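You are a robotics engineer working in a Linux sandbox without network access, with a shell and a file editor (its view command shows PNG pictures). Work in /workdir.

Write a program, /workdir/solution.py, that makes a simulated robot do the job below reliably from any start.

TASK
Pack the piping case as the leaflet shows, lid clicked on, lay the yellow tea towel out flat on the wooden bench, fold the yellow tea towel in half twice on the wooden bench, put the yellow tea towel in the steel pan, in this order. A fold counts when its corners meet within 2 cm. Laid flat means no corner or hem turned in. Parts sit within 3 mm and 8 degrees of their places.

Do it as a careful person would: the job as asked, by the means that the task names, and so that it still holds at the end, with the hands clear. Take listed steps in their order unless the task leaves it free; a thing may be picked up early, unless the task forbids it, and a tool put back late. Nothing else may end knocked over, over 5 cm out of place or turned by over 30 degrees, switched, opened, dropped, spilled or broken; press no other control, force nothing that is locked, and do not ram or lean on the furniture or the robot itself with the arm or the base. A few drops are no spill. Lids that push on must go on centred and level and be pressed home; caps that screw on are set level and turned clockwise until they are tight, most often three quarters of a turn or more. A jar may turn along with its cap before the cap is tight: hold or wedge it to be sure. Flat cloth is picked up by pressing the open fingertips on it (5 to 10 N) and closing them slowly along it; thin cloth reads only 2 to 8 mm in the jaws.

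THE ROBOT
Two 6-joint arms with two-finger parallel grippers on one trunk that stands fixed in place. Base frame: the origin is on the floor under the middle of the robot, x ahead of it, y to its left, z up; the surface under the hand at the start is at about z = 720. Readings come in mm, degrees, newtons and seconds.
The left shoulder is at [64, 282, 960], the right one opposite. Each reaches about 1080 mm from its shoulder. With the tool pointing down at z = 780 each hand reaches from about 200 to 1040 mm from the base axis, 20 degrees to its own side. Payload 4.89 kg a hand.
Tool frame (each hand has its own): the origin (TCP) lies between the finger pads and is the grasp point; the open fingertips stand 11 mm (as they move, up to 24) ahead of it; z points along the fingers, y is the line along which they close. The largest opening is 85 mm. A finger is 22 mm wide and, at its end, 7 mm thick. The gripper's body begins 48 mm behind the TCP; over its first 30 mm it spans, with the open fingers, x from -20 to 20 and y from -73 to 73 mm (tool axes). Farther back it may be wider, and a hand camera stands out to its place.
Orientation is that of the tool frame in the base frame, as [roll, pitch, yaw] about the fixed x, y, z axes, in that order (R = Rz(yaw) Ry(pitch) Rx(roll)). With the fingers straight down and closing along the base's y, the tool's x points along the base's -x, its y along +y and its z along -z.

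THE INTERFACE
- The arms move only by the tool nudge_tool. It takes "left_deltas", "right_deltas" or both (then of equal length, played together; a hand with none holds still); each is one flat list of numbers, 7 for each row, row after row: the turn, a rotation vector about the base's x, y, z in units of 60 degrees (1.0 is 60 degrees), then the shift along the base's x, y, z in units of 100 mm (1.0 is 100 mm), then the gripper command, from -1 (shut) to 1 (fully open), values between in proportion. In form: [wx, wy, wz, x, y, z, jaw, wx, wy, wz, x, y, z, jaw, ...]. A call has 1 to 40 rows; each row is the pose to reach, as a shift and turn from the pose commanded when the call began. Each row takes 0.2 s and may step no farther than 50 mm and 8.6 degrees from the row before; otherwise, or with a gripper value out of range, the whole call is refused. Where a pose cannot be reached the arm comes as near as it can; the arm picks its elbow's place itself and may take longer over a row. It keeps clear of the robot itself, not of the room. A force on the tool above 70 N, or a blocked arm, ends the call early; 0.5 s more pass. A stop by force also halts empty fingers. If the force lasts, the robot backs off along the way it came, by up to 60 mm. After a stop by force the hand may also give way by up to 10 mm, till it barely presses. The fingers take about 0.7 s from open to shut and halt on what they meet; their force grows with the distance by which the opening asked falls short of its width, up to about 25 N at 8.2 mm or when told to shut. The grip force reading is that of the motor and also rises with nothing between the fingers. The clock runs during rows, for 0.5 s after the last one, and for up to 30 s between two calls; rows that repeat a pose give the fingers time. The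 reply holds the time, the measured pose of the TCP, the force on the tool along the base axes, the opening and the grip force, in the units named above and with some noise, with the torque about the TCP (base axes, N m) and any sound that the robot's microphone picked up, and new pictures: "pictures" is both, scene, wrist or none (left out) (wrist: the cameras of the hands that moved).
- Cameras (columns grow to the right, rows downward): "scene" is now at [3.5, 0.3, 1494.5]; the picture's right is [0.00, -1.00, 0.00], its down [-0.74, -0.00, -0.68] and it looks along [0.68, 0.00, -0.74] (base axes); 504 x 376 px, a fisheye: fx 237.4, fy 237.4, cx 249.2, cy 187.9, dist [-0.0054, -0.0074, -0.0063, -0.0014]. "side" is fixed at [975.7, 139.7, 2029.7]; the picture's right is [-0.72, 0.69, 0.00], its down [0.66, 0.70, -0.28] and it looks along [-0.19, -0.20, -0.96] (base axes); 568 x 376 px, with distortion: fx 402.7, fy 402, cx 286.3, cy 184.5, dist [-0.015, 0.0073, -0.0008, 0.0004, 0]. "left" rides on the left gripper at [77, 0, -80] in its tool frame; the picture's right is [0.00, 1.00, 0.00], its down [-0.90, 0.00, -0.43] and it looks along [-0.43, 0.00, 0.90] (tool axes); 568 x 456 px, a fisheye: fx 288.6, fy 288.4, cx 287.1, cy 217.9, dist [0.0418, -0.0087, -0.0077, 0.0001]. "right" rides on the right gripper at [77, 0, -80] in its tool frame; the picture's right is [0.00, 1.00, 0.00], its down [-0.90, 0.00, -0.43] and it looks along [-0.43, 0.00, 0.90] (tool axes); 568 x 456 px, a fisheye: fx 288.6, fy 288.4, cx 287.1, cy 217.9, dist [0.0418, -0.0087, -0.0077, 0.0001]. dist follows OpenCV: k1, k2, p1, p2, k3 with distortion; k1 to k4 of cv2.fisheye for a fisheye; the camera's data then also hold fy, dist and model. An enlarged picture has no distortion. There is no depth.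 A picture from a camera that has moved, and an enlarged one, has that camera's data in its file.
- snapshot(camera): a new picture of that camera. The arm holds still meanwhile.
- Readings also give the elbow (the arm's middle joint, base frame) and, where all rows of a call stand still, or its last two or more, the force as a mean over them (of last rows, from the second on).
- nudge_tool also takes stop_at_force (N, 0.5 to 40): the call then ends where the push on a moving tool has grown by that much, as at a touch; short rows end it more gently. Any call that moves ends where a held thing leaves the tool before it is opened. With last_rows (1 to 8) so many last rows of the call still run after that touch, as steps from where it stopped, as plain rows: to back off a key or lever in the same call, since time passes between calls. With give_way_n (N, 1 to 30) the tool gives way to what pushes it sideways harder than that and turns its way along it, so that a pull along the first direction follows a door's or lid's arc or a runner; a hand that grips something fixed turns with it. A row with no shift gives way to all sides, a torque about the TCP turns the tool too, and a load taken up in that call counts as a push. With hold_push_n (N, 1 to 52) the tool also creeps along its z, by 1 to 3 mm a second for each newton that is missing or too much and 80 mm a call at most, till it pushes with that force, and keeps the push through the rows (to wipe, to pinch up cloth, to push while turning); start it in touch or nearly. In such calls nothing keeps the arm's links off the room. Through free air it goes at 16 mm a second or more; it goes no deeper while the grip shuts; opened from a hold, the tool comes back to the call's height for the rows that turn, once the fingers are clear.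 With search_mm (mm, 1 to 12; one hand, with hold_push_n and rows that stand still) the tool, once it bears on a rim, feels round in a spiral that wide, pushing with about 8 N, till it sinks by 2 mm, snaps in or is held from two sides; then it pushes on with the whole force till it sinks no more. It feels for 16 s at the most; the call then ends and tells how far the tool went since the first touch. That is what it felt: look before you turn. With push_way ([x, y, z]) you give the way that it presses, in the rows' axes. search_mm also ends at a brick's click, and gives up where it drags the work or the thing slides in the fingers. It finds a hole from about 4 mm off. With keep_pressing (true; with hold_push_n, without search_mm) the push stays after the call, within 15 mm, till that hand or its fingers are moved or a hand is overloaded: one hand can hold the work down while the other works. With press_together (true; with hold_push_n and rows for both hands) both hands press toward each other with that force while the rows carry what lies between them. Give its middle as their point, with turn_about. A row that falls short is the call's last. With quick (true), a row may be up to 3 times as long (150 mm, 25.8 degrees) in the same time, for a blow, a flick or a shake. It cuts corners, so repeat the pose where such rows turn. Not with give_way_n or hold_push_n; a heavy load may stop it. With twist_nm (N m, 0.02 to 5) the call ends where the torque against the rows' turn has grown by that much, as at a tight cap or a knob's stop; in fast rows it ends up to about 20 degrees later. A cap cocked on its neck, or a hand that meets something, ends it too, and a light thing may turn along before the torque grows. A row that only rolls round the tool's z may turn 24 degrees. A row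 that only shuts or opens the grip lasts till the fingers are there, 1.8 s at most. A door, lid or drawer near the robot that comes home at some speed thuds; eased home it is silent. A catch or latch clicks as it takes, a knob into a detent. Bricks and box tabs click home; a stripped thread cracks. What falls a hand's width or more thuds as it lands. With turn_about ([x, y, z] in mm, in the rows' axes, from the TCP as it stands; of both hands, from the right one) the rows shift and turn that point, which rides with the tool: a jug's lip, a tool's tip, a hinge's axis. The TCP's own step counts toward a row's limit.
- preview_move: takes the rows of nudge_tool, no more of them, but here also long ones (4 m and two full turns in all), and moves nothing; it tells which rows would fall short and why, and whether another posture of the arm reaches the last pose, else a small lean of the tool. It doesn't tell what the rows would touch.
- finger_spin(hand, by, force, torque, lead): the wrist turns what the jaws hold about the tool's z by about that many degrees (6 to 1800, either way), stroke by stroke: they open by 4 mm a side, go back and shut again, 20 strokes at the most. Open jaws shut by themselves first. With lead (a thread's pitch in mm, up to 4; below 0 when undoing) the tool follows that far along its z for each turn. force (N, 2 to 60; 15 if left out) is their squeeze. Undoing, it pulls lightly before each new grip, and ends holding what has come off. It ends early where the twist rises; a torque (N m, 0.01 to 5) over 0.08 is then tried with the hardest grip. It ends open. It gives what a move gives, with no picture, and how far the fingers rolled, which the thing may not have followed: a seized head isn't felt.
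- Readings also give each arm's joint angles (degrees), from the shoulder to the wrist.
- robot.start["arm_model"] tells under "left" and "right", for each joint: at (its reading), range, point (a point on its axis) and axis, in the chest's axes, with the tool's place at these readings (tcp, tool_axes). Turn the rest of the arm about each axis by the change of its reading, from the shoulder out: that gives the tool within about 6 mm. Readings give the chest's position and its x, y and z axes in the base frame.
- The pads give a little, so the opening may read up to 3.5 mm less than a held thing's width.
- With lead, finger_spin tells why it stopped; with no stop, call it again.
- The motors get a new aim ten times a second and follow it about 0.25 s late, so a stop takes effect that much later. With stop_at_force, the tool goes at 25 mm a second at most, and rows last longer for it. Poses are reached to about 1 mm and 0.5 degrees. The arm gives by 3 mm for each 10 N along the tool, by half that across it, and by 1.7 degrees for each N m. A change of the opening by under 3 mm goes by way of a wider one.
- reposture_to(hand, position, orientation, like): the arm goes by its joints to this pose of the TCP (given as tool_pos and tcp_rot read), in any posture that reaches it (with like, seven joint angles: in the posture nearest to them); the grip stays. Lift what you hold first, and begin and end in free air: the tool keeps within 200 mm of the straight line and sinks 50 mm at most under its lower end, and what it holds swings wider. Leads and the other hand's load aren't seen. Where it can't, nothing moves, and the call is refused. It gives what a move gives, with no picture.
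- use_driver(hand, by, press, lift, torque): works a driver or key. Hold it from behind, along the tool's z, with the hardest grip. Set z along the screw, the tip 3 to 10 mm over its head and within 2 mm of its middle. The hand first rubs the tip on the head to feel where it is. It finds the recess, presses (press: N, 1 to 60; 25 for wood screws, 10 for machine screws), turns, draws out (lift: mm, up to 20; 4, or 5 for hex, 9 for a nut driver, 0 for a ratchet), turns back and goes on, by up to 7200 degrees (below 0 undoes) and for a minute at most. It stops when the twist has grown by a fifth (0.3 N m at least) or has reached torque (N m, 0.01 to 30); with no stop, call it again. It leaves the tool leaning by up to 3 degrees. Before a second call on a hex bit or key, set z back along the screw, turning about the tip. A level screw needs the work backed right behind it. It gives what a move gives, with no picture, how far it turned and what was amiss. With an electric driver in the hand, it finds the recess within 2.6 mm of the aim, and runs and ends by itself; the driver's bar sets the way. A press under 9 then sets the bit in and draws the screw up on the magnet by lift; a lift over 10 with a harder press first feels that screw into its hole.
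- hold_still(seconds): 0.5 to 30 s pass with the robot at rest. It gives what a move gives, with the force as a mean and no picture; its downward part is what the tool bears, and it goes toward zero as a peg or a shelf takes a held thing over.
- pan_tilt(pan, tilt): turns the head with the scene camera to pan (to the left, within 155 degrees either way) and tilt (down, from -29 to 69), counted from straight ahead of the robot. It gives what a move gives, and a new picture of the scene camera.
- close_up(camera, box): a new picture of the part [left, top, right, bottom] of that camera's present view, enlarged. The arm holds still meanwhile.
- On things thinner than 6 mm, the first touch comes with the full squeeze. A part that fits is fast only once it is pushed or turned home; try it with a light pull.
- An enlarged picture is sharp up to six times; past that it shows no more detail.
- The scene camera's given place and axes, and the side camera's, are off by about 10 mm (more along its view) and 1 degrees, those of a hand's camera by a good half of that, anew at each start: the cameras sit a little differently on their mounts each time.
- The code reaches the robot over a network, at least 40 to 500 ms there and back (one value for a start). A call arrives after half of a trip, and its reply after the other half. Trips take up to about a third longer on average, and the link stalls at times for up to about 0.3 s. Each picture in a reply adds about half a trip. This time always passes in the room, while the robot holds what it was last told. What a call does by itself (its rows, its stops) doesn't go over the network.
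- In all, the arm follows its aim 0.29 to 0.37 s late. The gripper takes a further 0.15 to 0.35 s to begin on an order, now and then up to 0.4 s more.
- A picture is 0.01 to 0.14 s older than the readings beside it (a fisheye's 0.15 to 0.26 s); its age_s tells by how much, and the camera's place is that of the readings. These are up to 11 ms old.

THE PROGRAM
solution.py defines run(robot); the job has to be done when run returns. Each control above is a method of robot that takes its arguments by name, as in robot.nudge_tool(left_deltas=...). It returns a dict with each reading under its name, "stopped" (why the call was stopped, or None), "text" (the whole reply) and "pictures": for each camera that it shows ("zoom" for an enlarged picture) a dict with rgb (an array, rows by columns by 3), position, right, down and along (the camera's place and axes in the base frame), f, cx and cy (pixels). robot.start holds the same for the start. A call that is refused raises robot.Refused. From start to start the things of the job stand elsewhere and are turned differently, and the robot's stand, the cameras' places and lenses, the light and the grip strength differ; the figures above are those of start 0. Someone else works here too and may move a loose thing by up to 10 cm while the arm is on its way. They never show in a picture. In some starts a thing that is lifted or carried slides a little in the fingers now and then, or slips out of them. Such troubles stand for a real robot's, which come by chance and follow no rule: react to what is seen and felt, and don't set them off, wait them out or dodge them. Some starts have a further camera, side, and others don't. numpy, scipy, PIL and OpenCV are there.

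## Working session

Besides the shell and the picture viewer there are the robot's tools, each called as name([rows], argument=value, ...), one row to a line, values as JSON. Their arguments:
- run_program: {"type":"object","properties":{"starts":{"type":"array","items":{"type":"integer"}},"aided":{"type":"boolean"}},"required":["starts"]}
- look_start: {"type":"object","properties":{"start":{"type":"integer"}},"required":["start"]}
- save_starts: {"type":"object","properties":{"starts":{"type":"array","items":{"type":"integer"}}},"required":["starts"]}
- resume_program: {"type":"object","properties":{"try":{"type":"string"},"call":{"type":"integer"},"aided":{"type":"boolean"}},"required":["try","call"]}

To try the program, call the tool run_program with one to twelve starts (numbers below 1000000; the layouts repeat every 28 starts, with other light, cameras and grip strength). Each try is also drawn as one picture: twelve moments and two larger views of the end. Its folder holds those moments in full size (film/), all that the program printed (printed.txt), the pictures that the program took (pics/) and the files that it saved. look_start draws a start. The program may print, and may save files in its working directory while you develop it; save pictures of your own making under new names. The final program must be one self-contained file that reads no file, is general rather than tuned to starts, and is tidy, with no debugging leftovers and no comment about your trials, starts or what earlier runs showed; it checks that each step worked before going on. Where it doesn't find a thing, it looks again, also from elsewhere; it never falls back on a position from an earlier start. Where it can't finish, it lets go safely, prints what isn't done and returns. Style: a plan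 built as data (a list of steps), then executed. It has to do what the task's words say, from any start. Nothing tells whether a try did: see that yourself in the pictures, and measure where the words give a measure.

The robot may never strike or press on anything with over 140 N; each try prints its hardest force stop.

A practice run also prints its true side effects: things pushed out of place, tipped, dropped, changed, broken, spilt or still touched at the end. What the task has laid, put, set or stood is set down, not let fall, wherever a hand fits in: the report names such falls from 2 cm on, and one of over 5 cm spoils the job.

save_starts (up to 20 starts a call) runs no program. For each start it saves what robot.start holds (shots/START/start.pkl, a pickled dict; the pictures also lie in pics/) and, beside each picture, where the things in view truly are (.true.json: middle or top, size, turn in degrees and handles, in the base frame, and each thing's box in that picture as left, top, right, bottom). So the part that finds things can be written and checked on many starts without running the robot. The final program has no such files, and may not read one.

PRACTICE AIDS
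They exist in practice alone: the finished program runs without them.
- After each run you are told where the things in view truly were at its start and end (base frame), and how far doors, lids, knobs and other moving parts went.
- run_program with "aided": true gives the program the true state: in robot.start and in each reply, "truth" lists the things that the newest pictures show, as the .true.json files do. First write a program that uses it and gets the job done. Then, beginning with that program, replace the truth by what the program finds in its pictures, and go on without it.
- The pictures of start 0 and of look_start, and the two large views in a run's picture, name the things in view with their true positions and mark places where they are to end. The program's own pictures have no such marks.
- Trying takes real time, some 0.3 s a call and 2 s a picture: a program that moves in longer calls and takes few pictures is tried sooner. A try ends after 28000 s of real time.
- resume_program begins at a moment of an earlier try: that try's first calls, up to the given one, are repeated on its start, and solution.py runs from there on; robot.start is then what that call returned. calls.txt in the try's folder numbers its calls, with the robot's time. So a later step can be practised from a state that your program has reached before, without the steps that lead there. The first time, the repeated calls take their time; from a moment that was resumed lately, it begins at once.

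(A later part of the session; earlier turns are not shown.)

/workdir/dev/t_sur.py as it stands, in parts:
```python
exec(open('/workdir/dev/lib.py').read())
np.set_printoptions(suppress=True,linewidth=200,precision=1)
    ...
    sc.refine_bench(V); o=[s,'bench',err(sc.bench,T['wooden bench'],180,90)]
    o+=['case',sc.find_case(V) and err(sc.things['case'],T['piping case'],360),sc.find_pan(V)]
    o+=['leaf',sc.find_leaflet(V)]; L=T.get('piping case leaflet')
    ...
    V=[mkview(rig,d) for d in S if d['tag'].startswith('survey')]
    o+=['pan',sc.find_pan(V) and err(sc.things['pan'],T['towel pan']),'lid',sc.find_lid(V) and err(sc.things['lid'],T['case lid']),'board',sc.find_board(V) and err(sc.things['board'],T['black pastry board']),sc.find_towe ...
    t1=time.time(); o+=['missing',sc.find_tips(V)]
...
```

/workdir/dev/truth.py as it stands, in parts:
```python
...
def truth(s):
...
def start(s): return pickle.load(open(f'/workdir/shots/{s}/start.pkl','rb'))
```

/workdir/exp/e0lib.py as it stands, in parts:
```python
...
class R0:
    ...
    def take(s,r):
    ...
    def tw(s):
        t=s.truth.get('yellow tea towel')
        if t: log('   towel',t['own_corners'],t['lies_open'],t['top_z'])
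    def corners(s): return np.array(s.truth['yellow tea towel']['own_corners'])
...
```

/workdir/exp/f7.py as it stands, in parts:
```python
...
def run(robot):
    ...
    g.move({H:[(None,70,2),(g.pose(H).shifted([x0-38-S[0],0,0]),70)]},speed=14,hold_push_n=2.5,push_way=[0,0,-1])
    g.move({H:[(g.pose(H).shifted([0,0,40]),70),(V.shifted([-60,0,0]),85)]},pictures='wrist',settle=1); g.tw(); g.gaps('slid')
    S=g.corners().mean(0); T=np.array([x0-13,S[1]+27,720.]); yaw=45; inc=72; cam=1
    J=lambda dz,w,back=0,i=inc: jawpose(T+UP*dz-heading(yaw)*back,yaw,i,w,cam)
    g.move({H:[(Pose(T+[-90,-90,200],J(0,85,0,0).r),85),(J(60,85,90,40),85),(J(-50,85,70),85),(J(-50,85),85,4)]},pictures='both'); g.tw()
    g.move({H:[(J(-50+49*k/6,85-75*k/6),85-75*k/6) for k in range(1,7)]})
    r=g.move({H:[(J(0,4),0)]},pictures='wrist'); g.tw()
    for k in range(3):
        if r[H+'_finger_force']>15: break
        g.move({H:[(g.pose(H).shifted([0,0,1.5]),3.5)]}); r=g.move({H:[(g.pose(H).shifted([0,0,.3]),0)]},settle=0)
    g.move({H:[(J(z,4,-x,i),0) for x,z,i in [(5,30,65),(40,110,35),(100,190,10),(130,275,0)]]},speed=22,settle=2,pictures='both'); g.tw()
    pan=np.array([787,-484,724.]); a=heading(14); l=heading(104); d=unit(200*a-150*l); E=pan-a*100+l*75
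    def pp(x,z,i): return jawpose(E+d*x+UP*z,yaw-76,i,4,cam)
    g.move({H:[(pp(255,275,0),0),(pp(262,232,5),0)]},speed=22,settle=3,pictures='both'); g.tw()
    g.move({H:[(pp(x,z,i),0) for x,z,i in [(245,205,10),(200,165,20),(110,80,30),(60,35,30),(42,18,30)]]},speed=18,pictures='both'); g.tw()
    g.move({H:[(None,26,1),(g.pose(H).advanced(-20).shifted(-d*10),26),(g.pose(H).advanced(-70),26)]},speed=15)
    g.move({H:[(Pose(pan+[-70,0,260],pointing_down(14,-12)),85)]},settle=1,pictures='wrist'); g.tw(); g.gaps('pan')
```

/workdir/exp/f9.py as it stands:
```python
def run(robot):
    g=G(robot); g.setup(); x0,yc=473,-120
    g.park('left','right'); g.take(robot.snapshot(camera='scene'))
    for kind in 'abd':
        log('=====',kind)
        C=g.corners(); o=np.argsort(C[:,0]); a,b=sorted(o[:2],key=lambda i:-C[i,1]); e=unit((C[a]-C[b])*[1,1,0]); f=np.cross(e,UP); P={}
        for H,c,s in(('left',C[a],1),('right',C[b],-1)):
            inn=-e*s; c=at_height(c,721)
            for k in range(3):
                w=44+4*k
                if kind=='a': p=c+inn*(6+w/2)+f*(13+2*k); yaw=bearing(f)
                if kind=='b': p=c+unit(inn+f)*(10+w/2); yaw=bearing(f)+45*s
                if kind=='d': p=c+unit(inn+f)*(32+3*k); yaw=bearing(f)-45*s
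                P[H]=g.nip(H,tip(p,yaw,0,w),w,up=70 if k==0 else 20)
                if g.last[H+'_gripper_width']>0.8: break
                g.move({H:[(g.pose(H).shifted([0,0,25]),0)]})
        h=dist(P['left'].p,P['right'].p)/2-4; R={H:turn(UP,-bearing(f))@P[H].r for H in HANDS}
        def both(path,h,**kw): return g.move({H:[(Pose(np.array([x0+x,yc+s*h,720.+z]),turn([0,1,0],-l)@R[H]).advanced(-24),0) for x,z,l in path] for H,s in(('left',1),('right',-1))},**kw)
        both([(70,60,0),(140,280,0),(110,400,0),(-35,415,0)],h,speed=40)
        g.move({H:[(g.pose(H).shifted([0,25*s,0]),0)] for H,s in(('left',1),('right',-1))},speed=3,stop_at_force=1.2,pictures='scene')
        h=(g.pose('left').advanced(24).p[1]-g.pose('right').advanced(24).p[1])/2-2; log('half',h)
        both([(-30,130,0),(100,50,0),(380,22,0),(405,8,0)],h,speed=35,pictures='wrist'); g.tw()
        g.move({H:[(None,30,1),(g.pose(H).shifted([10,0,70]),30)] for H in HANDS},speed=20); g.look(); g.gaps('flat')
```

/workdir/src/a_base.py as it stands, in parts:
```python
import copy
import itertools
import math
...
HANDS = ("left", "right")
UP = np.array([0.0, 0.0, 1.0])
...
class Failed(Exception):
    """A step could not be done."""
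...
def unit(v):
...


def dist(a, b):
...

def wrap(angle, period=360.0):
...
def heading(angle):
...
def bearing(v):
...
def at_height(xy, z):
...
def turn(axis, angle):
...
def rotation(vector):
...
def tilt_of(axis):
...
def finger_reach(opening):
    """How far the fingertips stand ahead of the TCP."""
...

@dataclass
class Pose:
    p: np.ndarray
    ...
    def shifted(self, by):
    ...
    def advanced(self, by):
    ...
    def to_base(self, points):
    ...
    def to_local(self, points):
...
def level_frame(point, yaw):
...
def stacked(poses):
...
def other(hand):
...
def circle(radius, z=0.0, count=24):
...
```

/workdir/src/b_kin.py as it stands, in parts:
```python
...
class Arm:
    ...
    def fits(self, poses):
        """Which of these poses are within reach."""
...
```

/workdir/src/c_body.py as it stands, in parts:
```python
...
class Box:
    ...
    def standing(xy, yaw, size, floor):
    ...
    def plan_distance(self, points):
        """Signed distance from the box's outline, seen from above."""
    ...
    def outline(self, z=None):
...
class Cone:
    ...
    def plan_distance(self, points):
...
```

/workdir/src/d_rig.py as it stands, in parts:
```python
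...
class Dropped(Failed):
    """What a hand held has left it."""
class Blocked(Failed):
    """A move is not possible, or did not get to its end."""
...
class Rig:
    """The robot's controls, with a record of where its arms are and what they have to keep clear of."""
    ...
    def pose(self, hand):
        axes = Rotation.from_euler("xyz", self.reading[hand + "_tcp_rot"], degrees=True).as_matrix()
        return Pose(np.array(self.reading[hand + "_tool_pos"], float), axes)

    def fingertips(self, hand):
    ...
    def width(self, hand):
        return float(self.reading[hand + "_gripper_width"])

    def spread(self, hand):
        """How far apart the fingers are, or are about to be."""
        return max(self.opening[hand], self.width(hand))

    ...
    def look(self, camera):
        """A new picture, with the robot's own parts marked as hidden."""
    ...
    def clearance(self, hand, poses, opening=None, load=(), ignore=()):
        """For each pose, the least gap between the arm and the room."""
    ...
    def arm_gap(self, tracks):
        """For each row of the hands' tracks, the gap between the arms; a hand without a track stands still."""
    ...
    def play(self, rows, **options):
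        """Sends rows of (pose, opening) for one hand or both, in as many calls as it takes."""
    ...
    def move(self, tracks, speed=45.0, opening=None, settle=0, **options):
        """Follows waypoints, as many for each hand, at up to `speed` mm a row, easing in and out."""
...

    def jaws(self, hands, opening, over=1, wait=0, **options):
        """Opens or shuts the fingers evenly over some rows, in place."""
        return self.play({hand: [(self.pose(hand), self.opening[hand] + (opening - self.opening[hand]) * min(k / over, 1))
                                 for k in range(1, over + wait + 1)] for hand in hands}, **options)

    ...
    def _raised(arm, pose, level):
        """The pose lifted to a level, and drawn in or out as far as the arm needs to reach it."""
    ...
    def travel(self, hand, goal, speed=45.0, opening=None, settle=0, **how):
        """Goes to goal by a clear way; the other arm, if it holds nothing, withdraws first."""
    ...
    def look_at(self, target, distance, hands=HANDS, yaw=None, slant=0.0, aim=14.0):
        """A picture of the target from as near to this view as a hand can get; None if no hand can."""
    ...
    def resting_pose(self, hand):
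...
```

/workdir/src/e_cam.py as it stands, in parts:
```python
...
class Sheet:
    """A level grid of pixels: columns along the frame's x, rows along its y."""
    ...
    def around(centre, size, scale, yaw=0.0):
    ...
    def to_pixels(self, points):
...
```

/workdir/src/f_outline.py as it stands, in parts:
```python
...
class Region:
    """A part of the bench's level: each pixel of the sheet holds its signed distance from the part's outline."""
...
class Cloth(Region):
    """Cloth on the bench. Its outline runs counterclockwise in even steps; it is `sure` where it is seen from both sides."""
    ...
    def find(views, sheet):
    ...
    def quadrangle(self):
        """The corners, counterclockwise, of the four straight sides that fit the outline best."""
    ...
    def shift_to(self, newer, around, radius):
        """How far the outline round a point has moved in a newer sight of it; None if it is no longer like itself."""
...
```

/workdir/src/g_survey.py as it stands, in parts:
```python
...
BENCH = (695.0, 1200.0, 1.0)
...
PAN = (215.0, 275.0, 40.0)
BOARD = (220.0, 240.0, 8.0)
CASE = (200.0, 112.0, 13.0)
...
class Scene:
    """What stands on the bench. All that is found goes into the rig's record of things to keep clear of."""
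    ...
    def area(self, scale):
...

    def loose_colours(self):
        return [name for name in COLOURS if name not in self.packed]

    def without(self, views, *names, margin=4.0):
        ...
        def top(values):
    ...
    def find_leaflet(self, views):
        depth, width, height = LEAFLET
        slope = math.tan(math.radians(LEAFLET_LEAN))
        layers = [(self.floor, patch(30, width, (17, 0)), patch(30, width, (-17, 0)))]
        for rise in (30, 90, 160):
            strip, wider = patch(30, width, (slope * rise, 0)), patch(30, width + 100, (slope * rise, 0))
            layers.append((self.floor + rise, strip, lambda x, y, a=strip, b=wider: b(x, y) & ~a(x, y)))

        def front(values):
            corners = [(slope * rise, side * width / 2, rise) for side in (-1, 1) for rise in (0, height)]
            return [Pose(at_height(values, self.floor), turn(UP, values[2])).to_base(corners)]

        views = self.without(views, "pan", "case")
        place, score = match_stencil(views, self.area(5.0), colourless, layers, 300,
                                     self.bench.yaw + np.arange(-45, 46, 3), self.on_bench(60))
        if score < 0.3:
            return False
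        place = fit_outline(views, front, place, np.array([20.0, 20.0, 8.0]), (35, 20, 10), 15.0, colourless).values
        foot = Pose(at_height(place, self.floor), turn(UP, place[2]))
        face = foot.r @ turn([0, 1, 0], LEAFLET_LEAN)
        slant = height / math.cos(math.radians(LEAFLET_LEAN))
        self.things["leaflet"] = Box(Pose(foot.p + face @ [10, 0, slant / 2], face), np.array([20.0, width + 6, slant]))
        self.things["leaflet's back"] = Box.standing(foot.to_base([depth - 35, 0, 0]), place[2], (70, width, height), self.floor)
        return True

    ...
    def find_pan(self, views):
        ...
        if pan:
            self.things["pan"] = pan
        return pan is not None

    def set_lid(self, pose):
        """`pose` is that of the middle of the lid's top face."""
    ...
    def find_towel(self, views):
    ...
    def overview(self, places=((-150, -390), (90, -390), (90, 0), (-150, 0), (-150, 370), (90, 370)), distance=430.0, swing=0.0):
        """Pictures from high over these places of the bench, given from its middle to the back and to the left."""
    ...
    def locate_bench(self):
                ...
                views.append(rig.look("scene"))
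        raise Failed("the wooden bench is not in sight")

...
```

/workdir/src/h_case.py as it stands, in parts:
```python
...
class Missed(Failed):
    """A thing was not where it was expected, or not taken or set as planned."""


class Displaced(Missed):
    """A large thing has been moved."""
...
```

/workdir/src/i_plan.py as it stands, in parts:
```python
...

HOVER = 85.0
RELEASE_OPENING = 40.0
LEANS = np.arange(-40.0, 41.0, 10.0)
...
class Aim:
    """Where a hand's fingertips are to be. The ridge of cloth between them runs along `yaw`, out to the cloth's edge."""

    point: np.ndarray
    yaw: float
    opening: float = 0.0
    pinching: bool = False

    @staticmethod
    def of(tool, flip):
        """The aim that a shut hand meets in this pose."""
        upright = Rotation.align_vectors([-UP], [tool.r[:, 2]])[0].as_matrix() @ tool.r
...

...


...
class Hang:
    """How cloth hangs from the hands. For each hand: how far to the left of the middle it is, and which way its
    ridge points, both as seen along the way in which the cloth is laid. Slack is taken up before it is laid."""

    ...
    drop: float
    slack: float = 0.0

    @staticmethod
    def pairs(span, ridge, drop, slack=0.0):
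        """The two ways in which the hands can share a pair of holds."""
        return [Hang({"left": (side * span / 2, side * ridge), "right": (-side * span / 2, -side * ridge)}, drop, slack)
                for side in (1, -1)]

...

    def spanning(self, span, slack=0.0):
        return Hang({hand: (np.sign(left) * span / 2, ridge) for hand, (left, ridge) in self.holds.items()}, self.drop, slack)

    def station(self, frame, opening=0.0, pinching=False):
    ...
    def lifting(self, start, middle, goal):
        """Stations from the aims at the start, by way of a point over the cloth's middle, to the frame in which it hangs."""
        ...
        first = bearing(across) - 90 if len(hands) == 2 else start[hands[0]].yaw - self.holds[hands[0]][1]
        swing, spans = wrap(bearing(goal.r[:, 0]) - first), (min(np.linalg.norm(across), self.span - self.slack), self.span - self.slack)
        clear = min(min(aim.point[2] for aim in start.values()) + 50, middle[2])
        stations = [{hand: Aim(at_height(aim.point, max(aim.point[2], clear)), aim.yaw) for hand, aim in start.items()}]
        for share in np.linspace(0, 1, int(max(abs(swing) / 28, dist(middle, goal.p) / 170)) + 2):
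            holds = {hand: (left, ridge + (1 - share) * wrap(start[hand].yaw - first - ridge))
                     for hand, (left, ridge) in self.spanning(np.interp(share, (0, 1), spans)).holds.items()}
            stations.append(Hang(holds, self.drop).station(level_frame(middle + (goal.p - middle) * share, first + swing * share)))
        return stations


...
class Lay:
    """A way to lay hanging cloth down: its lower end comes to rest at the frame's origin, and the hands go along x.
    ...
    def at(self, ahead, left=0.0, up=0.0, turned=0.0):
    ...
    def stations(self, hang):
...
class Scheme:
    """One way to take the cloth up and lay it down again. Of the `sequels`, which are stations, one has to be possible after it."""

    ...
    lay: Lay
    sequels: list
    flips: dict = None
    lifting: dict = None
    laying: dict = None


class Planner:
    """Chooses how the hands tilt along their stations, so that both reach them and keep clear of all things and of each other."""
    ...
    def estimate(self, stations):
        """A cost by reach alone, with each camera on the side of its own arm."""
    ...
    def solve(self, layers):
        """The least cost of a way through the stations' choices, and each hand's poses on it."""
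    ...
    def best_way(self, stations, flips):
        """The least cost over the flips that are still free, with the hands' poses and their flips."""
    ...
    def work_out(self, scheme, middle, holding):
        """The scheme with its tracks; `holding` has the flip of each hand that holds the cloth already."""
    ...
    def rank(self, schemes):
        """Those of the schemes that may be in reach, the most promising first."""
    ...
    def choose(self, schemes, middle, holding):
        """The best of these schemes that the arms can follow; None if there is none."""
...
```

```bash
cd /workdir && python - <<'EOF'
p='/workdir/src/i_plan.py'; s=open(p).read()
s=s.replace('''ridge points, both as seen along the way in which the cloth is laid. Slack is taken up before it is laid."""''','''ridge points, both as seen along the way in which the cloth is laid. If it is loose, it is drawn taut first."""''')
s=s.replace("    slack: float = 0.0\n","    loose: bool = False\n")
s=s.replace("def pairs(span, ridge, drop, slack=0.0):","def pairs(span, ridge, drop, loose=False):").replace("-side * ridge)}, drop, slack)","-side * ridge)}, drop, loose)")
s=s.replace("def spanning(self, span, slack=0.0):","def spanning(self, span):").replace("in self.holds.items()}, self.drop, slack)","in self.holds.items()}, self.drop)")
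s=s.replace('''        swing, spans = wrap(bearing(goal.r[:, 0]) - first), (min(np.linalg.norm(across), self.span - self.slack), self.span - self.slack)
''','''        swing = wrap(bearing(goal.r[:, 0]) - first)
        carried = self.spanning(min(np.linalg.norm(across), self.span) - 10 * self.loose)
''')
s=s.replace('''            holds = {hand: (left, ridge + (1 - share) * wrap(start[hand].yaw - first - ridge))
                     for hand, (left, ridge) in self.spanning(np.interp(share, (0, 1), spans)).holds.items()}
''','''            holds = {hand: (left, ridge + (1 - share) * wrap(start[hand].yaw - first - ridge))
                     for hand, (left, ridge) in carried.holds.items()}
''')
s=s.replace('''    pinching: bool = False

    @staticmethod
    def of''','''    pinching: bool = False
    anchor: np.ndarray = None

    @staticmethod
    def of''')
s=s.replace('''runs along `yaw`, out to the cloth's edge."""''','''runs along `yaw`, out to the cloth's edge.

    In a pinch with an `anchor`, the finger on that side stays where it is, on the cloth, and the other comes from beside the cloth.
    """''')
open(p,'w').write(s)
p='/workdir/src/c_body.py'; s=open(p).read()
s=s.replace('''@dataclass
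class Cone:''','''class Tray(Box):
    """A box that is open at the top."""

    def distance(self, points):
        return np.maximum(super().distance(points), -self.plan_distance(points) - 10)


@dataclass
class Cone:''')
open(p,'w').write(s)
p='/workdir/src/g_survey.py'; s=open(p).read()
s=s.replace('''self.things["pan"] = pan
''','''self.things["pan"] = Tray(pan.pose, pan.size)
''')
s=s.replace('''    def loose_colours(self):''','''    def taken(self):
        """The part of the bench's level that is no free bench, the towel aside."""
        sheet = self.area(4.0)
        points = sheet.points() + UP * 4
        taken = self.bench.plan_distance(points) > 0
        for name, thing in self.things.items():
            if name != "towel":
                taken |= np.minimum(thing.plan_distance(points), thing.distance(points)) < 1
        return Region(sheet, taken)

    def loose_colours(self):''')
open(p,'w').write(s)
p='/workdir/src/d_rig.py'; s=open(p).read()
s=s.replace('''    def jaws(self''','''    def rise(self, hands, level):
        """Lifts these hands to a level, as straight up as their arms allow."""
        self.move({hand: [self._raised(self.arms[hand], self.pose(hand), level) or self.pose(hand).advanced(-60)] for hand in hands}, 22.0)

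    def jaws(self''')
s=s.replace('''    def spread(self, hand):''','''    def squeeze(self, hand):
        return float(self.reading[hand + "_finger_force"])

    def spread(self, hand):''')
open(p,'w').write(s)
EOF
cat > src/j_hands.py <<'EOF'
# ---------------------------------------------------------------- handling cloth

class ClothHands:
    """Looks at the towel, pinches it up, carries it and lays it down."""

    PRESS = dict(hold_push_n=7.0, push_way=[0, 0, -1])
    HELD_WIDTH = 0.8

    def __init__(self, rig, scene):
        self.rig, self.scene, self.planner = rig, scene, Planner(rig)
        self.holding = {}

    @property
    def cloth(self):
        return self.scene.things["towel"]

    def watch(self, place=None):
        """The towel's outline. While a hand holds the towel, one picture of the given place has to do."""
        rig, views, cloth = self.rig, [], None
        place = self.cloth.middle if place is None else place
        for _ in range(1 if self.holding else 3):
            view = rig.look_at(place, 330.0 if self.holding else 440.0, [hand for hand in HANDS if hand not in self.holding], aim=12.0)
            views += [view] if view else []
            cloth = self.scene.find_towel(views) if views else None
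            if cloth is None or cloth.sure.mean() > 0.995:
                break
            place = (cloth.middle + cloth.outline[~cloth.sure].mean(0)) / 2
        if cloth is None and not self.holding:
            cloth = self.scene.find_towel(self.scene.overview())
        if cloth is None:
            raise Missed("the towel is not in sight")
        return cloth

    def placements(self, taken, needed, wanted, turn_step, cell):
        """Frames on the bench, spread evenly, in which the `needed` rectangle is free: each with a cost that is low
        where the `wanted` one has room to spare. A rectangle is given as where it begins and ends along x, and its width."""
        def rim(begin, end, width):
            corners = np.array([[begin, -width / 2, 0], [end, -width / 2, 0], [end, width / 2, 0], [begin, width / 2, 0]])
            return np.vstack([np.linspace(a, b, 6, endpoint=False) for a, b in zip(corners, np.roll(corners, -1, 0))])

        bench, found = self.scene.bench, {}
        places = np.array([(back - BENCH[0] / 2, left, 0) for back in range(14, 470, 8) for left in range(-440, 441, 8)], float)
        origins = bench.pose.to_base(places) * [1, 1, 0] + UP * self.scene.floor
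        for yaw in bench.yaw + np.arange(0, 360, turn_step):
            axes = level_frame(np.zeros(3), yaw)
            usable = np.flatnonzero(taken.plan_distance(origins[:, None] + axes.to_base(rim(*needed))).min(1) > 4)
            spare = taken.plan_distance(origins[usable, None] + axes.to_base(rim(*wanted)))
            costs = np.clip(24 - spare.min(1), 0, 30) + 0.8 * np.clip(-spare, 0, 80).mean(1)
            for cost, k in sorted(zip(costs, usable), key=lambda entry: entry[0]):
                found.setdefault((yaw, *((places[k, :2] + [BENCH[0] / 2, cell / 2]) // cell)), (level_frame(origins[k], yaw), cost))
        return list(found.values())

    def run_in_over_edge(self, frame, width):
        """How far short of this frame hanging cloth is clear of the bench's front edge; None if that is no way to it."""
        back = self.scene.bench.pose.to_local(frame.to_base([[0, -width / 2, 0], [0, width / 2, 0]]))[:, 0] + BENCH[0] / 2
        outward = frame.r[:, 0] @ self.scene.bench.pose.r[:, 0]
        return (back.max() + 40) / outward if outward > 0.93 and back.min() < 60 else None

    # ---- pinching

    def nip(self, hand, tool, opening, anchor):
        """Presses the open fingertips on the cloth and closes them slowly; tells whether there is cloth between them."""
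        def closing(width):
            if anchor is None:
                return tool
            axes = turn(np.cross(UP, anchor), -min(math.degrees(math.atan(4.5 / (width + 7))), 12)) @ tool.r
            tips = tool.advanced(finger_reach(opening)).p + anchor * (opening - width) / 2
            return Pose(at_height(tips - axes[:, 2] * finger_reach(width), tool.p[2]), axes)

        rig = self.rig
        rig.move({hand: [closing(opening).shifted(UP * 18)]}, 30.0, opening, settle=1)
        rig.move({hand: [closing(opening).shifted(UP * -8)]}, 4.0, stop_at_force=4.0)
        tool = Pose(at_height(tool.p, rig.pose(hand).p[2]), tool.r)
        widths = [opening] + list(np.linspace(opening, 8 if anchor is None else 12, int(opening / 6)))
        rig.play({hand: [(closing(width), width) for width in widths]}, **self.PRESS)
        rig.jaws([hand], 0.0, **self.PRESS)
        for _ in range(3):
            if anchor is None and rig.squeeze(hand) < 17:
                rig.play({hand: [(rig.pose(hand).shifted(UP * 1.5), 3.5)]})
                rig.jaws([hand], 0.0)
        return rig.width(hand) > (self.HELD_WIDTH if anchor is None else 6.0)

    def displacement(self, hand, around, radius):
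        """How far the towel's outline near a point has moved since it was last watched."""
        sheet = Sheet.around(at_height(around, self.cloth.middle[2]), (2 * radius + 40,) * 2, 2.0)
        newer = Cloth.find(self.scene.without([self.rig.look(hand)], "leaflet", "case", "lid"), sheet)
        shift = newer and self.cloth.shift_to(newer, sheet.frame.p, radius)
        if shift is None:
            raise Displaced("the towel is not where it was")
        return shift

    def pinch(self, hand, scheme):
        rig, aim, tool = self.rig, scheme.pinches[hand], scheme.lifting[hand][0]
        rig.travel(hand, tool.shifted(UP * HOVER), opening=aim.opening, settle=1)
        if scheme.at_corners:
            tool = tool.shifted(self.displacement(hand, aim.point + heading(aim.yaw) * 20, 65.0))
        elif not self.holding and np.linalg.norm(self.displacement(hand, aim.point, 230.0)) > 9:
            raise Displaced("the towel is not where it was")
        for attempt in range(4 if aim.anchor is None else 1):
            with contextlib.suppress(Dropped):
                if self.nip(hand, tool.shifted(heading(aim.yaw) * -4 * attempt), aim.opening + 4 * attempt, aim.anchor):
                    self.holding[hand] = scheme.flips[hand]
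                    return
            rig.jaws([hand], rig.width(hand) + 8, wait=1)
            rig.shift(hand, UP * 25, speed=15.0)
        rig.rise([hand], self.scene.floor + 110)
        raise Missed("the fingers do not get hold of the towel")

    def check_holds(self):
        if any(self.rig.width(hand) < self.HELD_WIDTH for hand in self.holding):
            raise Dropped("the towel has left the fingers")

    def release(self, hands):
        self.rig.jaws(hands, RELEASE_OPENING, over=3, wait=1)
        self.holding = {hand: flip for hand, flip in self.holding.items() if hand not in hands}
        self.rig.rise(hands, max(self.scene.floor + 120, *(self.rig.pose(hand).p[2] + 30 for hand in hands)))

    # ---- carrying

    @property
    def span(self):
        return dist(*(self.rig.fingertips(hand) for hand in HANDS))

    def stretch(self, longest):
        """Moves the hands apart till the cloth between them is taut."""
        rig, apart = self.rig, unit(self.rig.fingertips("left") - self.rig.fingertips("right"))
        goals = {}
        for hand, side in zip(HANDS, (1, -1)):
            poses = [rig.pose(hand).shifted(apart * side * by) for by in np.linspace(0, max(longest - self.span, 10) / 2, 12)]
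            usable = rig.arms[hand].fits(poses) & (rig.clearance(hand, poses, ignore=Planner.IGNORED) > 5)
            goals[hand] = [poses[int(np.argmin(np.append(usable[1:], False)))]]
        rig.move(goals, 3.0, stop_at_force=1.5)

    def replan(self, scheme, others, middle):
        """The scheme from where the hands are now; if it cannot be followed from there, another that holds the cloth alike."""
        hang = scheme.hang if scheme.hang.loose or len(self.holding) < 2 else scheme.hang.spanning(self.span - 2)
        alike = [replace(other, pinches={}, hang=hang) for other in [scheme] + others
                 if all(np.sign(other.hang.holds.get(hand, [np.nan])[0]) == np.sign(left) for hand, (left, _) in hang.holds.items())]
        scheme = self.planner.work_out(alike[0], middle, self.holding) or self.planner.choose(alike[1:], middle, self.holding)
        if scheme is None:
            raise Blocked("there is no way to lay the towel down")
        return scheme

    def lift(self, schemes, middle, speed):
        """Takes the towel up, over `middle`, by the best of these schemes, and tells which that is."""
        rig = self.rig
        scheme = self.planner.choose(schemes, middle, self.holding)
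        if scheme is None:
            raise Unreachable("the hands have no way to take the towel")
        log('SCHEME',round(scheme.cost),{h:(np.round(a.point).astype(int).tolist(),round(a.yaw)) for h,a in scheme.pinches.items()},np.round(self.scene.bench.pose.to_local(scheme.lay.frame.p)[:2]+[347,0]),round(wrap(bearing(scheme.lay.frame.r[:,0])-self.scene.bench.yaw)),'edge' if scheme.lay.over_edge else '',scheme.lay.height,{h[0]:[round(tilt_of(-q.r[:,2])) for q in scheme.lifting[h]+scheme.laying[h]] for h in scheme.lifting})
        hands = sorted(scheme.pinches, key=lambda hand: -np.linalg.norm(scheme.pinches[hand].point))
        for hand in hands:
            self.pinch(hand, scheme)
            if scheme.at_corners and hand != hands[-1]:
                slack = unit(scheme.pinches[hands[-1]].point - scheme.pinches[hand].point) * 20 + UP * 22
                rig.shift(hand, slack, speed=12.0)
        scheme = self.replan(scheme, schemes, middle) if hands else scheme
        rig.move(scheme.lifting, speed, settle=2)
        if scheme.hang.loose:
            self.check_holds()
            self.stretch(scheme.hang.span + 50)
            log('  span',round(self.span),'expected',round(scheme.hang.span))
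            middle = np.mean([rig.fingertips(hand) for hand in HANDS], 0)
            scheme = self.replan(replace(scheme, hang=replace(scheme.hang, loose=False)), schemes, middle)
            rig.move(scheme.lifting, speed, settle=1)
        self.check_holds()
        return scheme

    def lay(self, scheme, speed):
        self.rig.move(scheme.laying, speed, settle=1)
        self.check_holds()
EOF
cat > src/k_towel.py <<'EOF'
# ---------------------------------------------------------------- the towel

LENGTH, WIDTH = 403.0, 305.0
DIAGONAL = math.hypot(LENGTH, WIDTH)
PINCH_OPENING = 50.0
CORNER_DEPTH = 38.0
CORNER_INSET = CORNER_DEPTH / math.sqrt(2)
EDGE_INSET = 22.0
HEM_HANGS = Hang.pairs(WIDTH - 2 * CORNER_INSET, 45, LENGTH - CORNER_INSET, loose=True)


def corner_hang(hand):
    return Hang({hand: (0.0, 0.0)}, DIAGONAL - CORNER_DEPTH)


def corner_aim(cloth, corner):
    """The pinch across a corner, as near to its tip as both fingertips are on the cloth."""
    for depth in np.arange(CORNER_DEPTH, 76, 4):
        fingers = level_frame(corner.point, corner.yaw).to_base([(-depth, side * (PINCH_OPENING / 2 + 3), 0) for side in (-1, 1)])
        if cloth.plan_distance(fingers).max() < -2:
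            break
    return Aim(corner.point - heading(corner.yaw) * depth - UP, corner.yaw, PINCH_OPENING, True)


def fold_pinches(frame, width):
    """The stations at which two hands can pinch the two ends of a fold that runs along the frame's y."""
    return [hang.station(frame, PINCH_OPENING, True) for hang in Hang.pairs(width - 2 * EDGE_INSET, 90, 0.0)]


class Spreader:
    """Lays the towel out flat.

    Hung from one corner and drawn out, it shows the opposite corner; laid down from these two, it shows the other two.
    Laid down from the ends of a hem, the hem that trails comes out clean, and laid down from that one, all of it does.
    """

    def __init__(self, hands):
        self.hands, self.scene = hands, hands.scene
        self.taken = self.trailing = None

    def is_flat(self, cloth):
        corners = cloth.quadrangle()
        sides = np.sort(np.linalg.norm(corners - np.roll(corners, 1, 0), axis=1))
        rim = np.vstack([np.linspace(a, b, 16) for a, b in zip(corners, np.roll(corners, -1, 0))])
        log('FLAT?',np.round(sides),np.round(cloth.plan_distance(corners),1),round(np.abs(cloth.plan_distance(rim)).max(),1),round(cloth.area/LENGTH/WIDTH,3),round(self.taken.plan_distance(rim).min()),round(cloth.sure.mean(),3))
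        return (np.abs(sides - [WIDTH, WIDTH, LENGTH, LENGTH]).max() < 16 and cloth.plan_distance(corners).max() < 9
                and np.abs(cloth.plan_distance(rim)).max() < 13 and self.taken.plan_distance(rim).min() > -6)

    # ---- where it can be laid

    def final_schemes(self):
        """The ways to lay it wholly on the free bench from the ends of a hem, so that it can be folded there."""
        schemes = []
        for frame, cost in self.hands.placements(self.taken, (0, LENGTH, WIDTH), (0, LENGTH, WIDTH), 7.5, 45):
            run_in = self.hands.run_in_over_edge(frame, WIDTH)
            lay = Lay(frame, 2 * cost + (0 if run_in else 30), run_in or 30.0, 7.0, bool(run_in))
            schemes += [Scheme(0.0, {}, hang, lay, fold_pinches(lay.at(LENGTH / 2), WIDTH)) for hang in HEM_HANGS]
        return self.hands.planner.rank(schemes)

    def preparing_schemes(self):
        """The ways to lay it from the ends of a hem so that the other hem can be taken for one of the best final lays."""
        schemes, finals = [], self.final_schemes()[:6]
        for frame, cost in self.hands.placements(self.taken, (-25, 190, WIDTH), (-25, LENGTH, WIDTH), 15, 60):
            run_in = self.hands.run_in_over_edge(frame, WIDTH)
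            lay = Lay(frame, cost, run_in or 45.0, 22.0, bool(run_in))
            swings = [abs(wrap(bearing(-frame.r[:, 0]) - bearing(final.lay.frame.r[:, 0]))) + 3 * k for k, final in enumerate(finals)]
            if swings and min(swings) < 100:
                sequel = finals[int(np.argmin(swings))].hang.station(lay.at(CORNER_INSET, turned=180), PINCH_OPENING, True)
                schemes += [Scheme(0.4 * min(swings), {}, hang, lay, [sequel]) for hang in HEM_HANGS]
        return schemes

    def drawing_schemes(self, hand):
        """The ways to draw it out from one corner so that the other hand can take the corner that trails."""
        schemes, hang = [], corner_hang(hand)
        for frame, cost in self.hands.placements(self.taken, (-115, 190, 170), (-115, 330, 230), 30, 110):
            lay = Lay(frame, cost, 95.0, 130.0)
            trailing = Aim(lay.at(CORNER_DEPTH).p, bearing(-frame.r[:, 0]), PINCH_OPENING, True)
            aslant = abs(wrap(bearing(frame.r[:, 0]) - self.scene.bench.yaw - (90 if hand == "left" else -90)))
            schemes += [Scheme(0.25 * aslant, {}, hang, lay, [{**lay.stations(hang)[-1], other(hand): trailing}])] * (aslant < 125)
        return schemes

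    def diagonal_schemes(self):
        """The ways to lay it from two opposite corners so that, with one of them still held, the corner next to it can be taken."""
        schemes = []
        for frame, cost in self.hands.placements(self.taken, (-14, 110, 300), (-14, 200, 420), 30, 80):
            run_in = self.hands.run_in_over_edge(frame, 140)
            for height, hang in itertools.product((45.0, 115.0), Hang.pairs(DIAGONAL - 2 * CORNER_DEPTH, 90, 232.0, loose=True)):
                lay = Lay(frame, cost + 0.15 * height + (0 if run_in else 40), run_in + 25 if run_in else 70.0, height, bool(run_in))
                schemes.append(Scheme(0.0, {}, hang, lay, [self.next_corner(hang, lay, hand) for hand in HANDS]))
        return schemes

    @staticmethod
    def next_corner(hang, lay, holder):
        """The station after a diagonal lay at which one hand holds on and the other pinches the corner next to it."""
        side = np.sign(hang.holds[holder][0])
        aim = Aim(lay.at(CORNER_DEPTH, side * 74).p, bearing(-lay.frame.r[:, 0]) + side * 8, PINCH_OPENING, True)
        return {holder: lay.stations(hang)[-1][holder], other(holder): aim}

    # ---- the passes

    def carry(self, schemes, middle, speed=36.0):
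        scheme = self.hands.lift([replace(scheme, at_corners=True) for scheme in schemes], middle, speed)
        self.hands.lay(scheme, speed)
        self.trailing = scheme.lay.frame.p
        return scheme

    def draw_out(self, cloth):
        """Takes the corner that looks best and draws the towel out by it."""
        corners = sorted((10 * min(corner.flaw, 4) - 0.12 * dist(corner.point, cloth.middle), k, corner)
                         for k, corner in enumerate(cloth.corners()))
        log('CORNERS',[(np.round(c.point[:2]).astype(int).tolist(),round(c.yaw),round(c.flaw,1)) for _,_,c in corners])
        schemes = {hand: self.hands.planner.rank(self.drawing_schemes(hand))[:20] for hand in HANDS}
        for _, _, corner in corners:
            with contextlib.suppress(Unreachable):
                return self.carry([replace(scheme, pinches={hand: corner_aim(cloth, corner)}) for hand in HANDS for scheme in schemes[hand]],
                                  at_height(cloth.middle, self.scene.floor + 300))
        raise Unreachable("no corner of the towel is within reach")

    def lay_by_diagonal(self, drawn):
        """Takes the end that trails in the free hand and lays the towel down from both."""
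        hands, (holder,) = self.hands, self.hands.holding
        cloth = hands.watch(drawn.lay.at(30).p)
        corners = [corner for corner in cloth.corners() if heading(corner.yaw) @ drawn.lay.frame.r[:, 0] < 0.2]
        log('ENDS',[(np.round(drawn.lay.frame.to_local(c.point)[:2]).astype(int).tolist(),round(c.flaw,1)) for c in corners])
        if not corners:
            raise Missed("the towel's trailing end is not in sight")
        aim = corner_aim(cloth, max(corners, key=lambda corner: dist(corner.point, hands.rig.fingertips(holder))))
        middle = at_height((aim.point + hands.rig.fingertips(holder)) / 2, self.scene.floor + 230)
        return self.carry([replace(scheme, pinches={other(holder): aim}) for scheme in self.diagonal_schemes()], middle)

    def lay_by_next_corner(self, laid):
        """After a diagonal lay: lets one corner go, takes the one next to the other, and lays the towel down from that hem."""
        hands = self.hands
        holder = min(HANDS, key=lambda hand: hands.planner.best_way([self.next_corner(laid.hang, laid.lay, hand)], {})[0])
        hands.release([other(holder)])
        expected, held = self.next_corner(laid.hang, laid.lay, holder)[other(holder)], hands.rig.fingertips(holder)
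        cloth = hands.watch(laid.lay.at(50).p)
        corners = [corner for corner in cloth.corners() if dist(corner.point, expected.point) < 130 and dist(corner.point, held) < 315
                   and abs(wrap(corner.yaw - expected.yaw)) < 70]
        log('NEXT',holder,[(np.round(laid.lay.frame.to_local(c.point)[:2]).astype(int).tolist(),round(c.flaw,1),round(dist(c.point,held))) for c in cloth.corners()])
        if not corners:
            raise Missed("the towel's next corner is not in sight")
        aim = corner_aim(cloth, min(corners, key=lambda corner: corner.flaw + dist(corner.point, expected.point) / 60))
        middle = at_height((aim.point + held) / 2, self.scene.floor + 260)
        self.carry([replace(scheme, pinches={other(holder): aim}) for scheme in self.preparing_schemes()], middle)

    def open_out(self, cloth):
        hands, drawn = self.hands, self.draw_out(cloth)
        for _ in range(2):
            (first,) = hands.holding
            laid = self.lay_by_diagonal(drawn)
            if laid.hang.span > DIAGONAL - 2 * CORNER_DEPTH - 60:
                return self.lay_by_next_corner(laid)
            hands.release([first])
            drawn = self.carry(self.drawing_schemes(other(first)), at_height(laid.lay.at(150).p, self.scene.floor + 330))
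        raise Missed("the hands do not find opposite corners of the towel")

    def hems(self, cloth):
        """The pairs of corners, counterclockwise, that are the ends of a short hem; first the one that trailed last."""
        found = []
        for a, b in itertools.permutations([corner for corner in cloth.corners() if corner.flaw < 2.2], 2):
            outward = bearing(b.point - a.point) - 90
            if WIDTH - 55 < dist(a.point, b.point) < WIDTH + 20 and max(abs(wrap(a.yaw - outward + 45)), abs(wrap(b.yaw - outward - 45))) < 28 \
                    and np.abs(cloth.plan_distance(np.linspace(a.point, b.point, 9))).max() < 30:
                found.append((a, b))
        log('HEMS',[(np.round(c.point[:2]).astype(int).tolist(),round(c.yaw),round(c.flaw,1)) for c in cloth.corners()],len(found))
        return sorted(found, key=lambda hem: hem[0].flaw + hem[1].flaw if self.trailing is None
                      else dist((hem[0].point + hem[1].point) / 2, self.trailing))

    def lay_by_hem(self, cloth):
        """Lays the towel down from the ends of a hem; tells whether there was one that the hands could take."""
        middle = at_height(cloth.middle, self.scene.floor + 230)
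        for right, left in self.hems(cloth):
            outward = bearing(left.point - right.point) - 90
            for schemes in (self.final_schemes, self.preparing_schemes):
                with contextlib.suppress(Unreachable):
                    return self.carry([replace(scheme, cost=scheme.cost + 0.2 * abs(wrap(bearing(scheme.lay.frame.r[:, 0]) - outward)), pinches={
                        hand: corner_aim(cloth, left if side > 0 else right) for hand, (side, _) in scheme.hang.holds.items()})
                        for scheme in schemes()], middle)
        return False

    def let_go(self):
        """Lays down what the hands still hold."""
        hands, rig = self.hands, self.hands.rig
        for hand in sorted(hands.holding, key=rig.width):
            high = rig.fingertips(hand)[2] > self.scene.floor + 45
            if len(hands.holding) == 1 and high and rig.width(hand) > hands.HELD_WIDTH:
                with contextlib.suppress(Failed):
                    lays = [Lay(frame, cost, 20.0, 20.0)
                            for frame, cost in hands.placements(self.scene.taken(), (0, 250, 170), (0, 470, 230), 30, 110)]
                    self.carry([Scheme(0.0, {}, corner_hang(hand), lay, []) for lay in lays], rig.fingertips(hand) + UP * 30)
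            hands.release([hand])

    def lay_flat(self, anew=False):
        """With `anew`, the towel is laid down once more even if it lies flat already."""
        place = None
        for attempt in range(10):
            self.taken = self.scene.taken()
            try:
                cloth = self.hands.watch(place)
                if self.is_flat(cloth) and not (anew and attempt == 0):
                    return
                if not self.lay_by_hem(cloth):
                    self.open_out(cloth)
                place = (self.trailing + np.mean([self.hands.rig.fingertips(hand) for hand in HANDS], 0)) / 2 * [1, 1, 0] + UP * self.scene.floor
                self.hands.release(HANDS)
            except (Missed, Dropped, Blocked) as trouble:
                log('TROUBLE',repr(trouble))
                self.let_go()
                place = None
        raise Failed("the towel does not lie flat")


class Folder:
    """Folds the towel by lifting it along its middle and laying it down again, and takes it to the pan."""

    HALF, QUARTER = LENGTH / 2 - 2, WIDTH / 2 - 3
    GATHER_OPENING = 64.0

    def __init__(self, hands):
        self.hands, self.scene = hands, hands.scene
        self.hems_side = self.corners_side = None

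    def fold(self, cloth, lays, bias, speed):
        """Folds the towel across its longer sides; `lays` pairs each lay with its sequels. The half that will lie on top
        is taken `bias` mm short, as it gains as much in the laying."""
        corners = cloth.quadrangle()
        corners = np.roll(corners, int(dist(*corners[:2]) + dist(*corners[2:]) < dist(*corners[1:3]) + dist(*corners[::3])), 0)
        ends, schemes = (corners[:2].mean(0), corners[2:].mean(0)), []
        drop = (dist(*corners[:2]) + dist(*corners[2:])) / 4 - 2
        for yaw in bearing(ends[0] - ends[1]) + np.array([90, -90]):
            frame = level_frame(np.mean(ends, 0) - heading(yaw) * bias - UP, yaw)
            for hang, (lay, sequels) in itertools.product(Hang.pairs(dist(*ends) - 2 * EDGE_INSET, 90, drop), lays):
                swing = abs(wrap(bearing(lay.frame.r[:, 0]) - yaw))
                cost = 0.25 * swing + 0.04 * dist(lay.frame.p, frame.p)
                schemes += [Scheme(cost, hang.station(frame, PINCH_OPENING, True), hang, lay, sequels)] * (swing < 130)
        scheme = self.hands.lift(schemes, np.mean(ends, 0) + UP * (drop + 25), speed)
        self.hands.lay(scheme, speed)
        self.hands.release(HANDS)
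        return scheme

    def check_fold(self, place, halved, across):
        """Layers that do not meet make the outline longer by half of what they miss, and wider by all of it."""
        corners = self.hands.watch(place).quadrangle()
        sides = np.sort(np.linalg.norm(corners - np.roll(corners, 1, 0), axis=1))
        log('FOLD?',np.round(sides),np.round(self.hands.cloth.plan_distance(corners),1))
        if np.hypot(2 * np.abs(sides[:2] - halved).max(), np.abs(sides[2:] - across).max()) > 200:
            raise Missed("the towel's corners do not meet")

    def fold_once(self):
        hands, lays = self.hands, []
        for frame, cost in hands.placements(self.scene.taken(), (-16, self.HALF + 8, WIDTH + 8), (-30, self.HALF + 15, WIDTH + 30), 15, 70):
            lay = Lay(frame, cost, 14.0, 6.0)
            lays.append((lay, fold_pinches(lay.at(self.HALF / 2, turned=90), self.HALF)))
        lay = self.fold(hands.cloth, lays, 0.0, 26.0).lay
        self.hems_side = -lay.frame.r[:, 0]
        self.check_fold(lay.at(self.HALF / 2).p, self.HALF, WIDTH)

    def fold_twice(self):
        hands, cloth, lays = self.hands, self.hands.cloth, []
        carriers = [hand for hand in HANDS if np.isfinite(hands.planner.estimate([{hand: Aim(self.scene.things["pan"].pose.p, 0.0)}]))]
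        for frame, cost in hands.placements(self.scene.taken(), (-8, self.QUARTER + 8, self.HALF + 50), (0, self.QUARTER + 30, self.HALF + 110), 15, 40):
            run_in = hands.run_in_over_edge(frame, self.HALF)
            lay = Lay(frame, cost + 0.5 * abs(wrap(bearing(frame.r[:, 0]) - self.scene.bench.yaw)), run_in, 11.0, True)
            lays += [(lay, [{hand: Aim(lay.at(30).p, bearing(frame.r[:, 0]), self.GATHER_OPENING, True)} for hand in carriers])] * bool(run_in)
        scheme = self.fold(cloth, lays, 5.0, 18.0)
        with_hems = max(HANDS, key=lambda hand: hands.pinched[hand] @ self.hems_side)
        self.corners_side = scheme.lay.frame.r @ [-1, np.sign(scheme.hang.holds[with_hems][0]), 0]
        self.check_fold(scheme.lay.at(self.QUARTER / 2).p, self.QUARTER, self.HALF)

    def pan_schemes(self, cloth):
        """The ways to take all layers beside the towel's four corners, and to lay it in the pan with that end ahead."""
        corners, pan, schemes = cloth.quadrangle(), self.scene.things["pan"], []
        free, *neighbours = np.roll(corners, -int(np.argmax(corners @ self.corners_side)), 0)[[0, 1, 3]]
        short, long = sorted((corner - free for corner in neighbours), key=np.linalg.norm)
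        inward = np.cross(UP, unit(short)) * np.sign(np.cross(short, long)[2])
        aim = Aim(free + unit(short) * 30 + inward * (self.GATHER_OPENING / 2 - 9), bearing(-short), self.GATHER_OPENING, True, inward)
        far, middle = free + short + long, free + (short + long) / 2
        ahead = aim.point + inward * (self.GATHER_OPENING / 2 - 6) - far
        for hand, yaw in itertools.product(HANDS, pan.yaw + np.array([90, -90])):
            turned = turn(UP, yaw - bearing(long))
            frame = level_frame(at_height(pan.pose.p + turned @ (far - middle), self.scene.floor + 4), bearing(turned @ ahead))
            hang = Hang({hand: (0.0, wrap(aim.yaw - bearing(ahead)))}, np.linalg.norm(ahead))
            schemes.append(Scheme(0.1 * abs(wrap(yaw - bearing(long))), {hand: aim}, hang, Lay(frame, 0.0, 5.0, 12.0), []))
        return schemes, middle

    def put_in_pan(self):
        hands, scene, cloth = self.hands, self.scene, self.hands.cloth
        view = hands.rig.look_at(scene.things["pan"].pose.p, 400.0)
        if not (view and scene.find_pan([view])) and not scene.find_pan(scene.overview()):
            raise Failed("the pan is not in sight")
        schemes, middle = self.pan_schemes(cloth)
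        scheme = hands.lift(schemes, middle + UP * 255, 20.0)
        hands.lay(scheme, 18.0)
        hands.release(list(hands.holding))
        cloth = hands.watch(at_height(scene.things["pan"].pose.p, scene.floor))
        log('PAN?',np.round(scene.things["pan"].pose.to_local(cloth.quadrangle())[:,:2]).tolist())
        if scene.things["pan"].plan_distance(cloth.outline).max() > 10:
            raise Missed("the towel is not wholly in the pan")
EOF
python - <<'EOF'
p='/workdir/src/i_plan.py'; s=open(p).read()
s=s.replace("    sequels: list\n    flips","    sequels: list\n    at_corners: bool = False\n    flips")
s=s.replace("HOVER = 85.0\n",'HOVER = 85.0\n').replace("@dataclass\nclass Aim:",'class Unreachable(Blocked):\n    """No plan was found, and nothing has moved."""\n\n\n@dataclass\nclass Aim:')
open(p,'w').write(s)
p='/workdir/src/j_hands.py'; s=open(p).read()
s=s.replace("        self.holding = {}\n","        self.holding, self.pinched = {}, {}\n")
s=s.replace("self.holding[hand] = scheme.flips[hand]\n","self.holding[hand], self.pinched[hand] = scheme.flips[hand], aim.point\n")
open(p,'w').write(s)
p='/workdir/src/a_base.py'; s=open(p).read()
s=s.replace("import copy\n","import contextlib\nimport copy\n"); open(p,'w').write(s)
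EOF
cat > dev/t_kin.py <<'EOF'
"""offline kinematic test of the towel pipeline with ideal cloth: python dev/t_kin.py N..."""
import sys
VERB='-v' in sys.argv
OUT=[]
def log(*a):
    OUT.append(' '.join(map(str,a)))
    if VERB: print(*a)
exec(open('/workdir/dev/lib.py').read())
np.set_printoptions(suppress=True,linewidth=200,precision=1)
class KinRobot:
    def __init__(s,n):
        s.start=start(n); s.r=dict(s.start); s.time=0; s.rig=None; s.mingap=999; s.minclear=999
    def nudge_tool(s,pictures=None,**kw):
        rig=s.rig; r=dict(s.r); tr={}
        for h in HANDS:
            if h+'_deltas' not in kw: continue
            D=np.reshape(kw[h+'_deltas'],(-1,7)); P=rig.pose(h)
            st=np.diff(np.vstack([np.zeros(7),D]),axis=0)
            assert np.linalg.norm(st[:,3:6],axis=1).max()<=.5001 and np.linalg.norm(st[:,:3],axis=1).max()*60<=8.61+.5,('step',st)
            tr[h]=[Pose(P.p+d[3:6]*100,rotation(d[:3]*60)@P.r) for d in D]
            if 'stop_at_force' in kw:
                if len([k for k in kw if 'deltas' in k])==2: pass
                else: tr[h]=[q for q in tr[h] if q.advanced(finger_reach(rig.opening[h])).p[2]-11*abs(q.r[2,0])>720] or [P]
        if len(tr)==2 and 'stop_at_force' in kw:
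            ok=[k for k in range(len(tr['left'])) if dist(tr['left'][k].advanced(24).p,tr['right'][k].advanced(24).p)<=s.span] or [0]
            tr={h:tr[h][:ok[-1]+1] for h in tr}
        for h in tr:
            J,f,_=rig.arms[h].solve(*stacked(tr[h])); a=rig.arms[h]
            if not ((J>=a.low-[3,3,9,4,8,3])&(J<=a.high+[3,3,9,4,8,3])).all(): log('!! unreachable row',h,np.round(J[~f][0]))
            c=rig.clearance(h,tr[h],ignore=('bench','towel')).min(); s.minclear=min(s.minclear,c)
            Q=tr[h][-1]; w=(np.reshape(kw[h+'_deltas'],(-1,7))[-1,6]+1)*42.5
            r[h+'_tool_pos']=Q.p.tolist(); r[h+'_tcp_rot']=Rotation.from_matrix(Q.r).as_euler('xyz',degrees=True).tolist(); r[h+'_gripper_width']=max(w,7.); r[h+'_finger_force']=25.
        s.mingap=min(s.mingap,rig.arm_gap(tr).min()); s.time+=.2*len(next(iter(tr.values())))+.8
        r['stopped']=None; r['text']=''; s.r=r; return r
def mkscene(n):
    rb=KinRobot(n); rig=Rig(rb); rb.rig=rig; sc=Scene(rig); T=truth(n); B=T['wooden bench']; yaw=B['yaw']-90; yaw=wrap(yaw,180) if abs(wrap(yaw,180))<44 else 45
    sc.bench=Box.standing(B['top'],yaw,BENCH,719); F=level_frame(at_height(B['top'],720)-heading(yaw)*347.5,yaw)
    t=T['piping case']; sc.things['case']=Box.standing(t['centre'],t['yaw'],CASE,720); sc.set_lid(level_frame(at_height(t['centre'],783),t['yaw']))
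    t=T['towel pan']; b=Box.standing(t['top'],t['yaw'],PAN,720); sc.things['pan']=Tray(b.pose,b.size)
    sc.things['board']=Box.standing(F.to_base([314,335,0]),yaw,BOARD,720)
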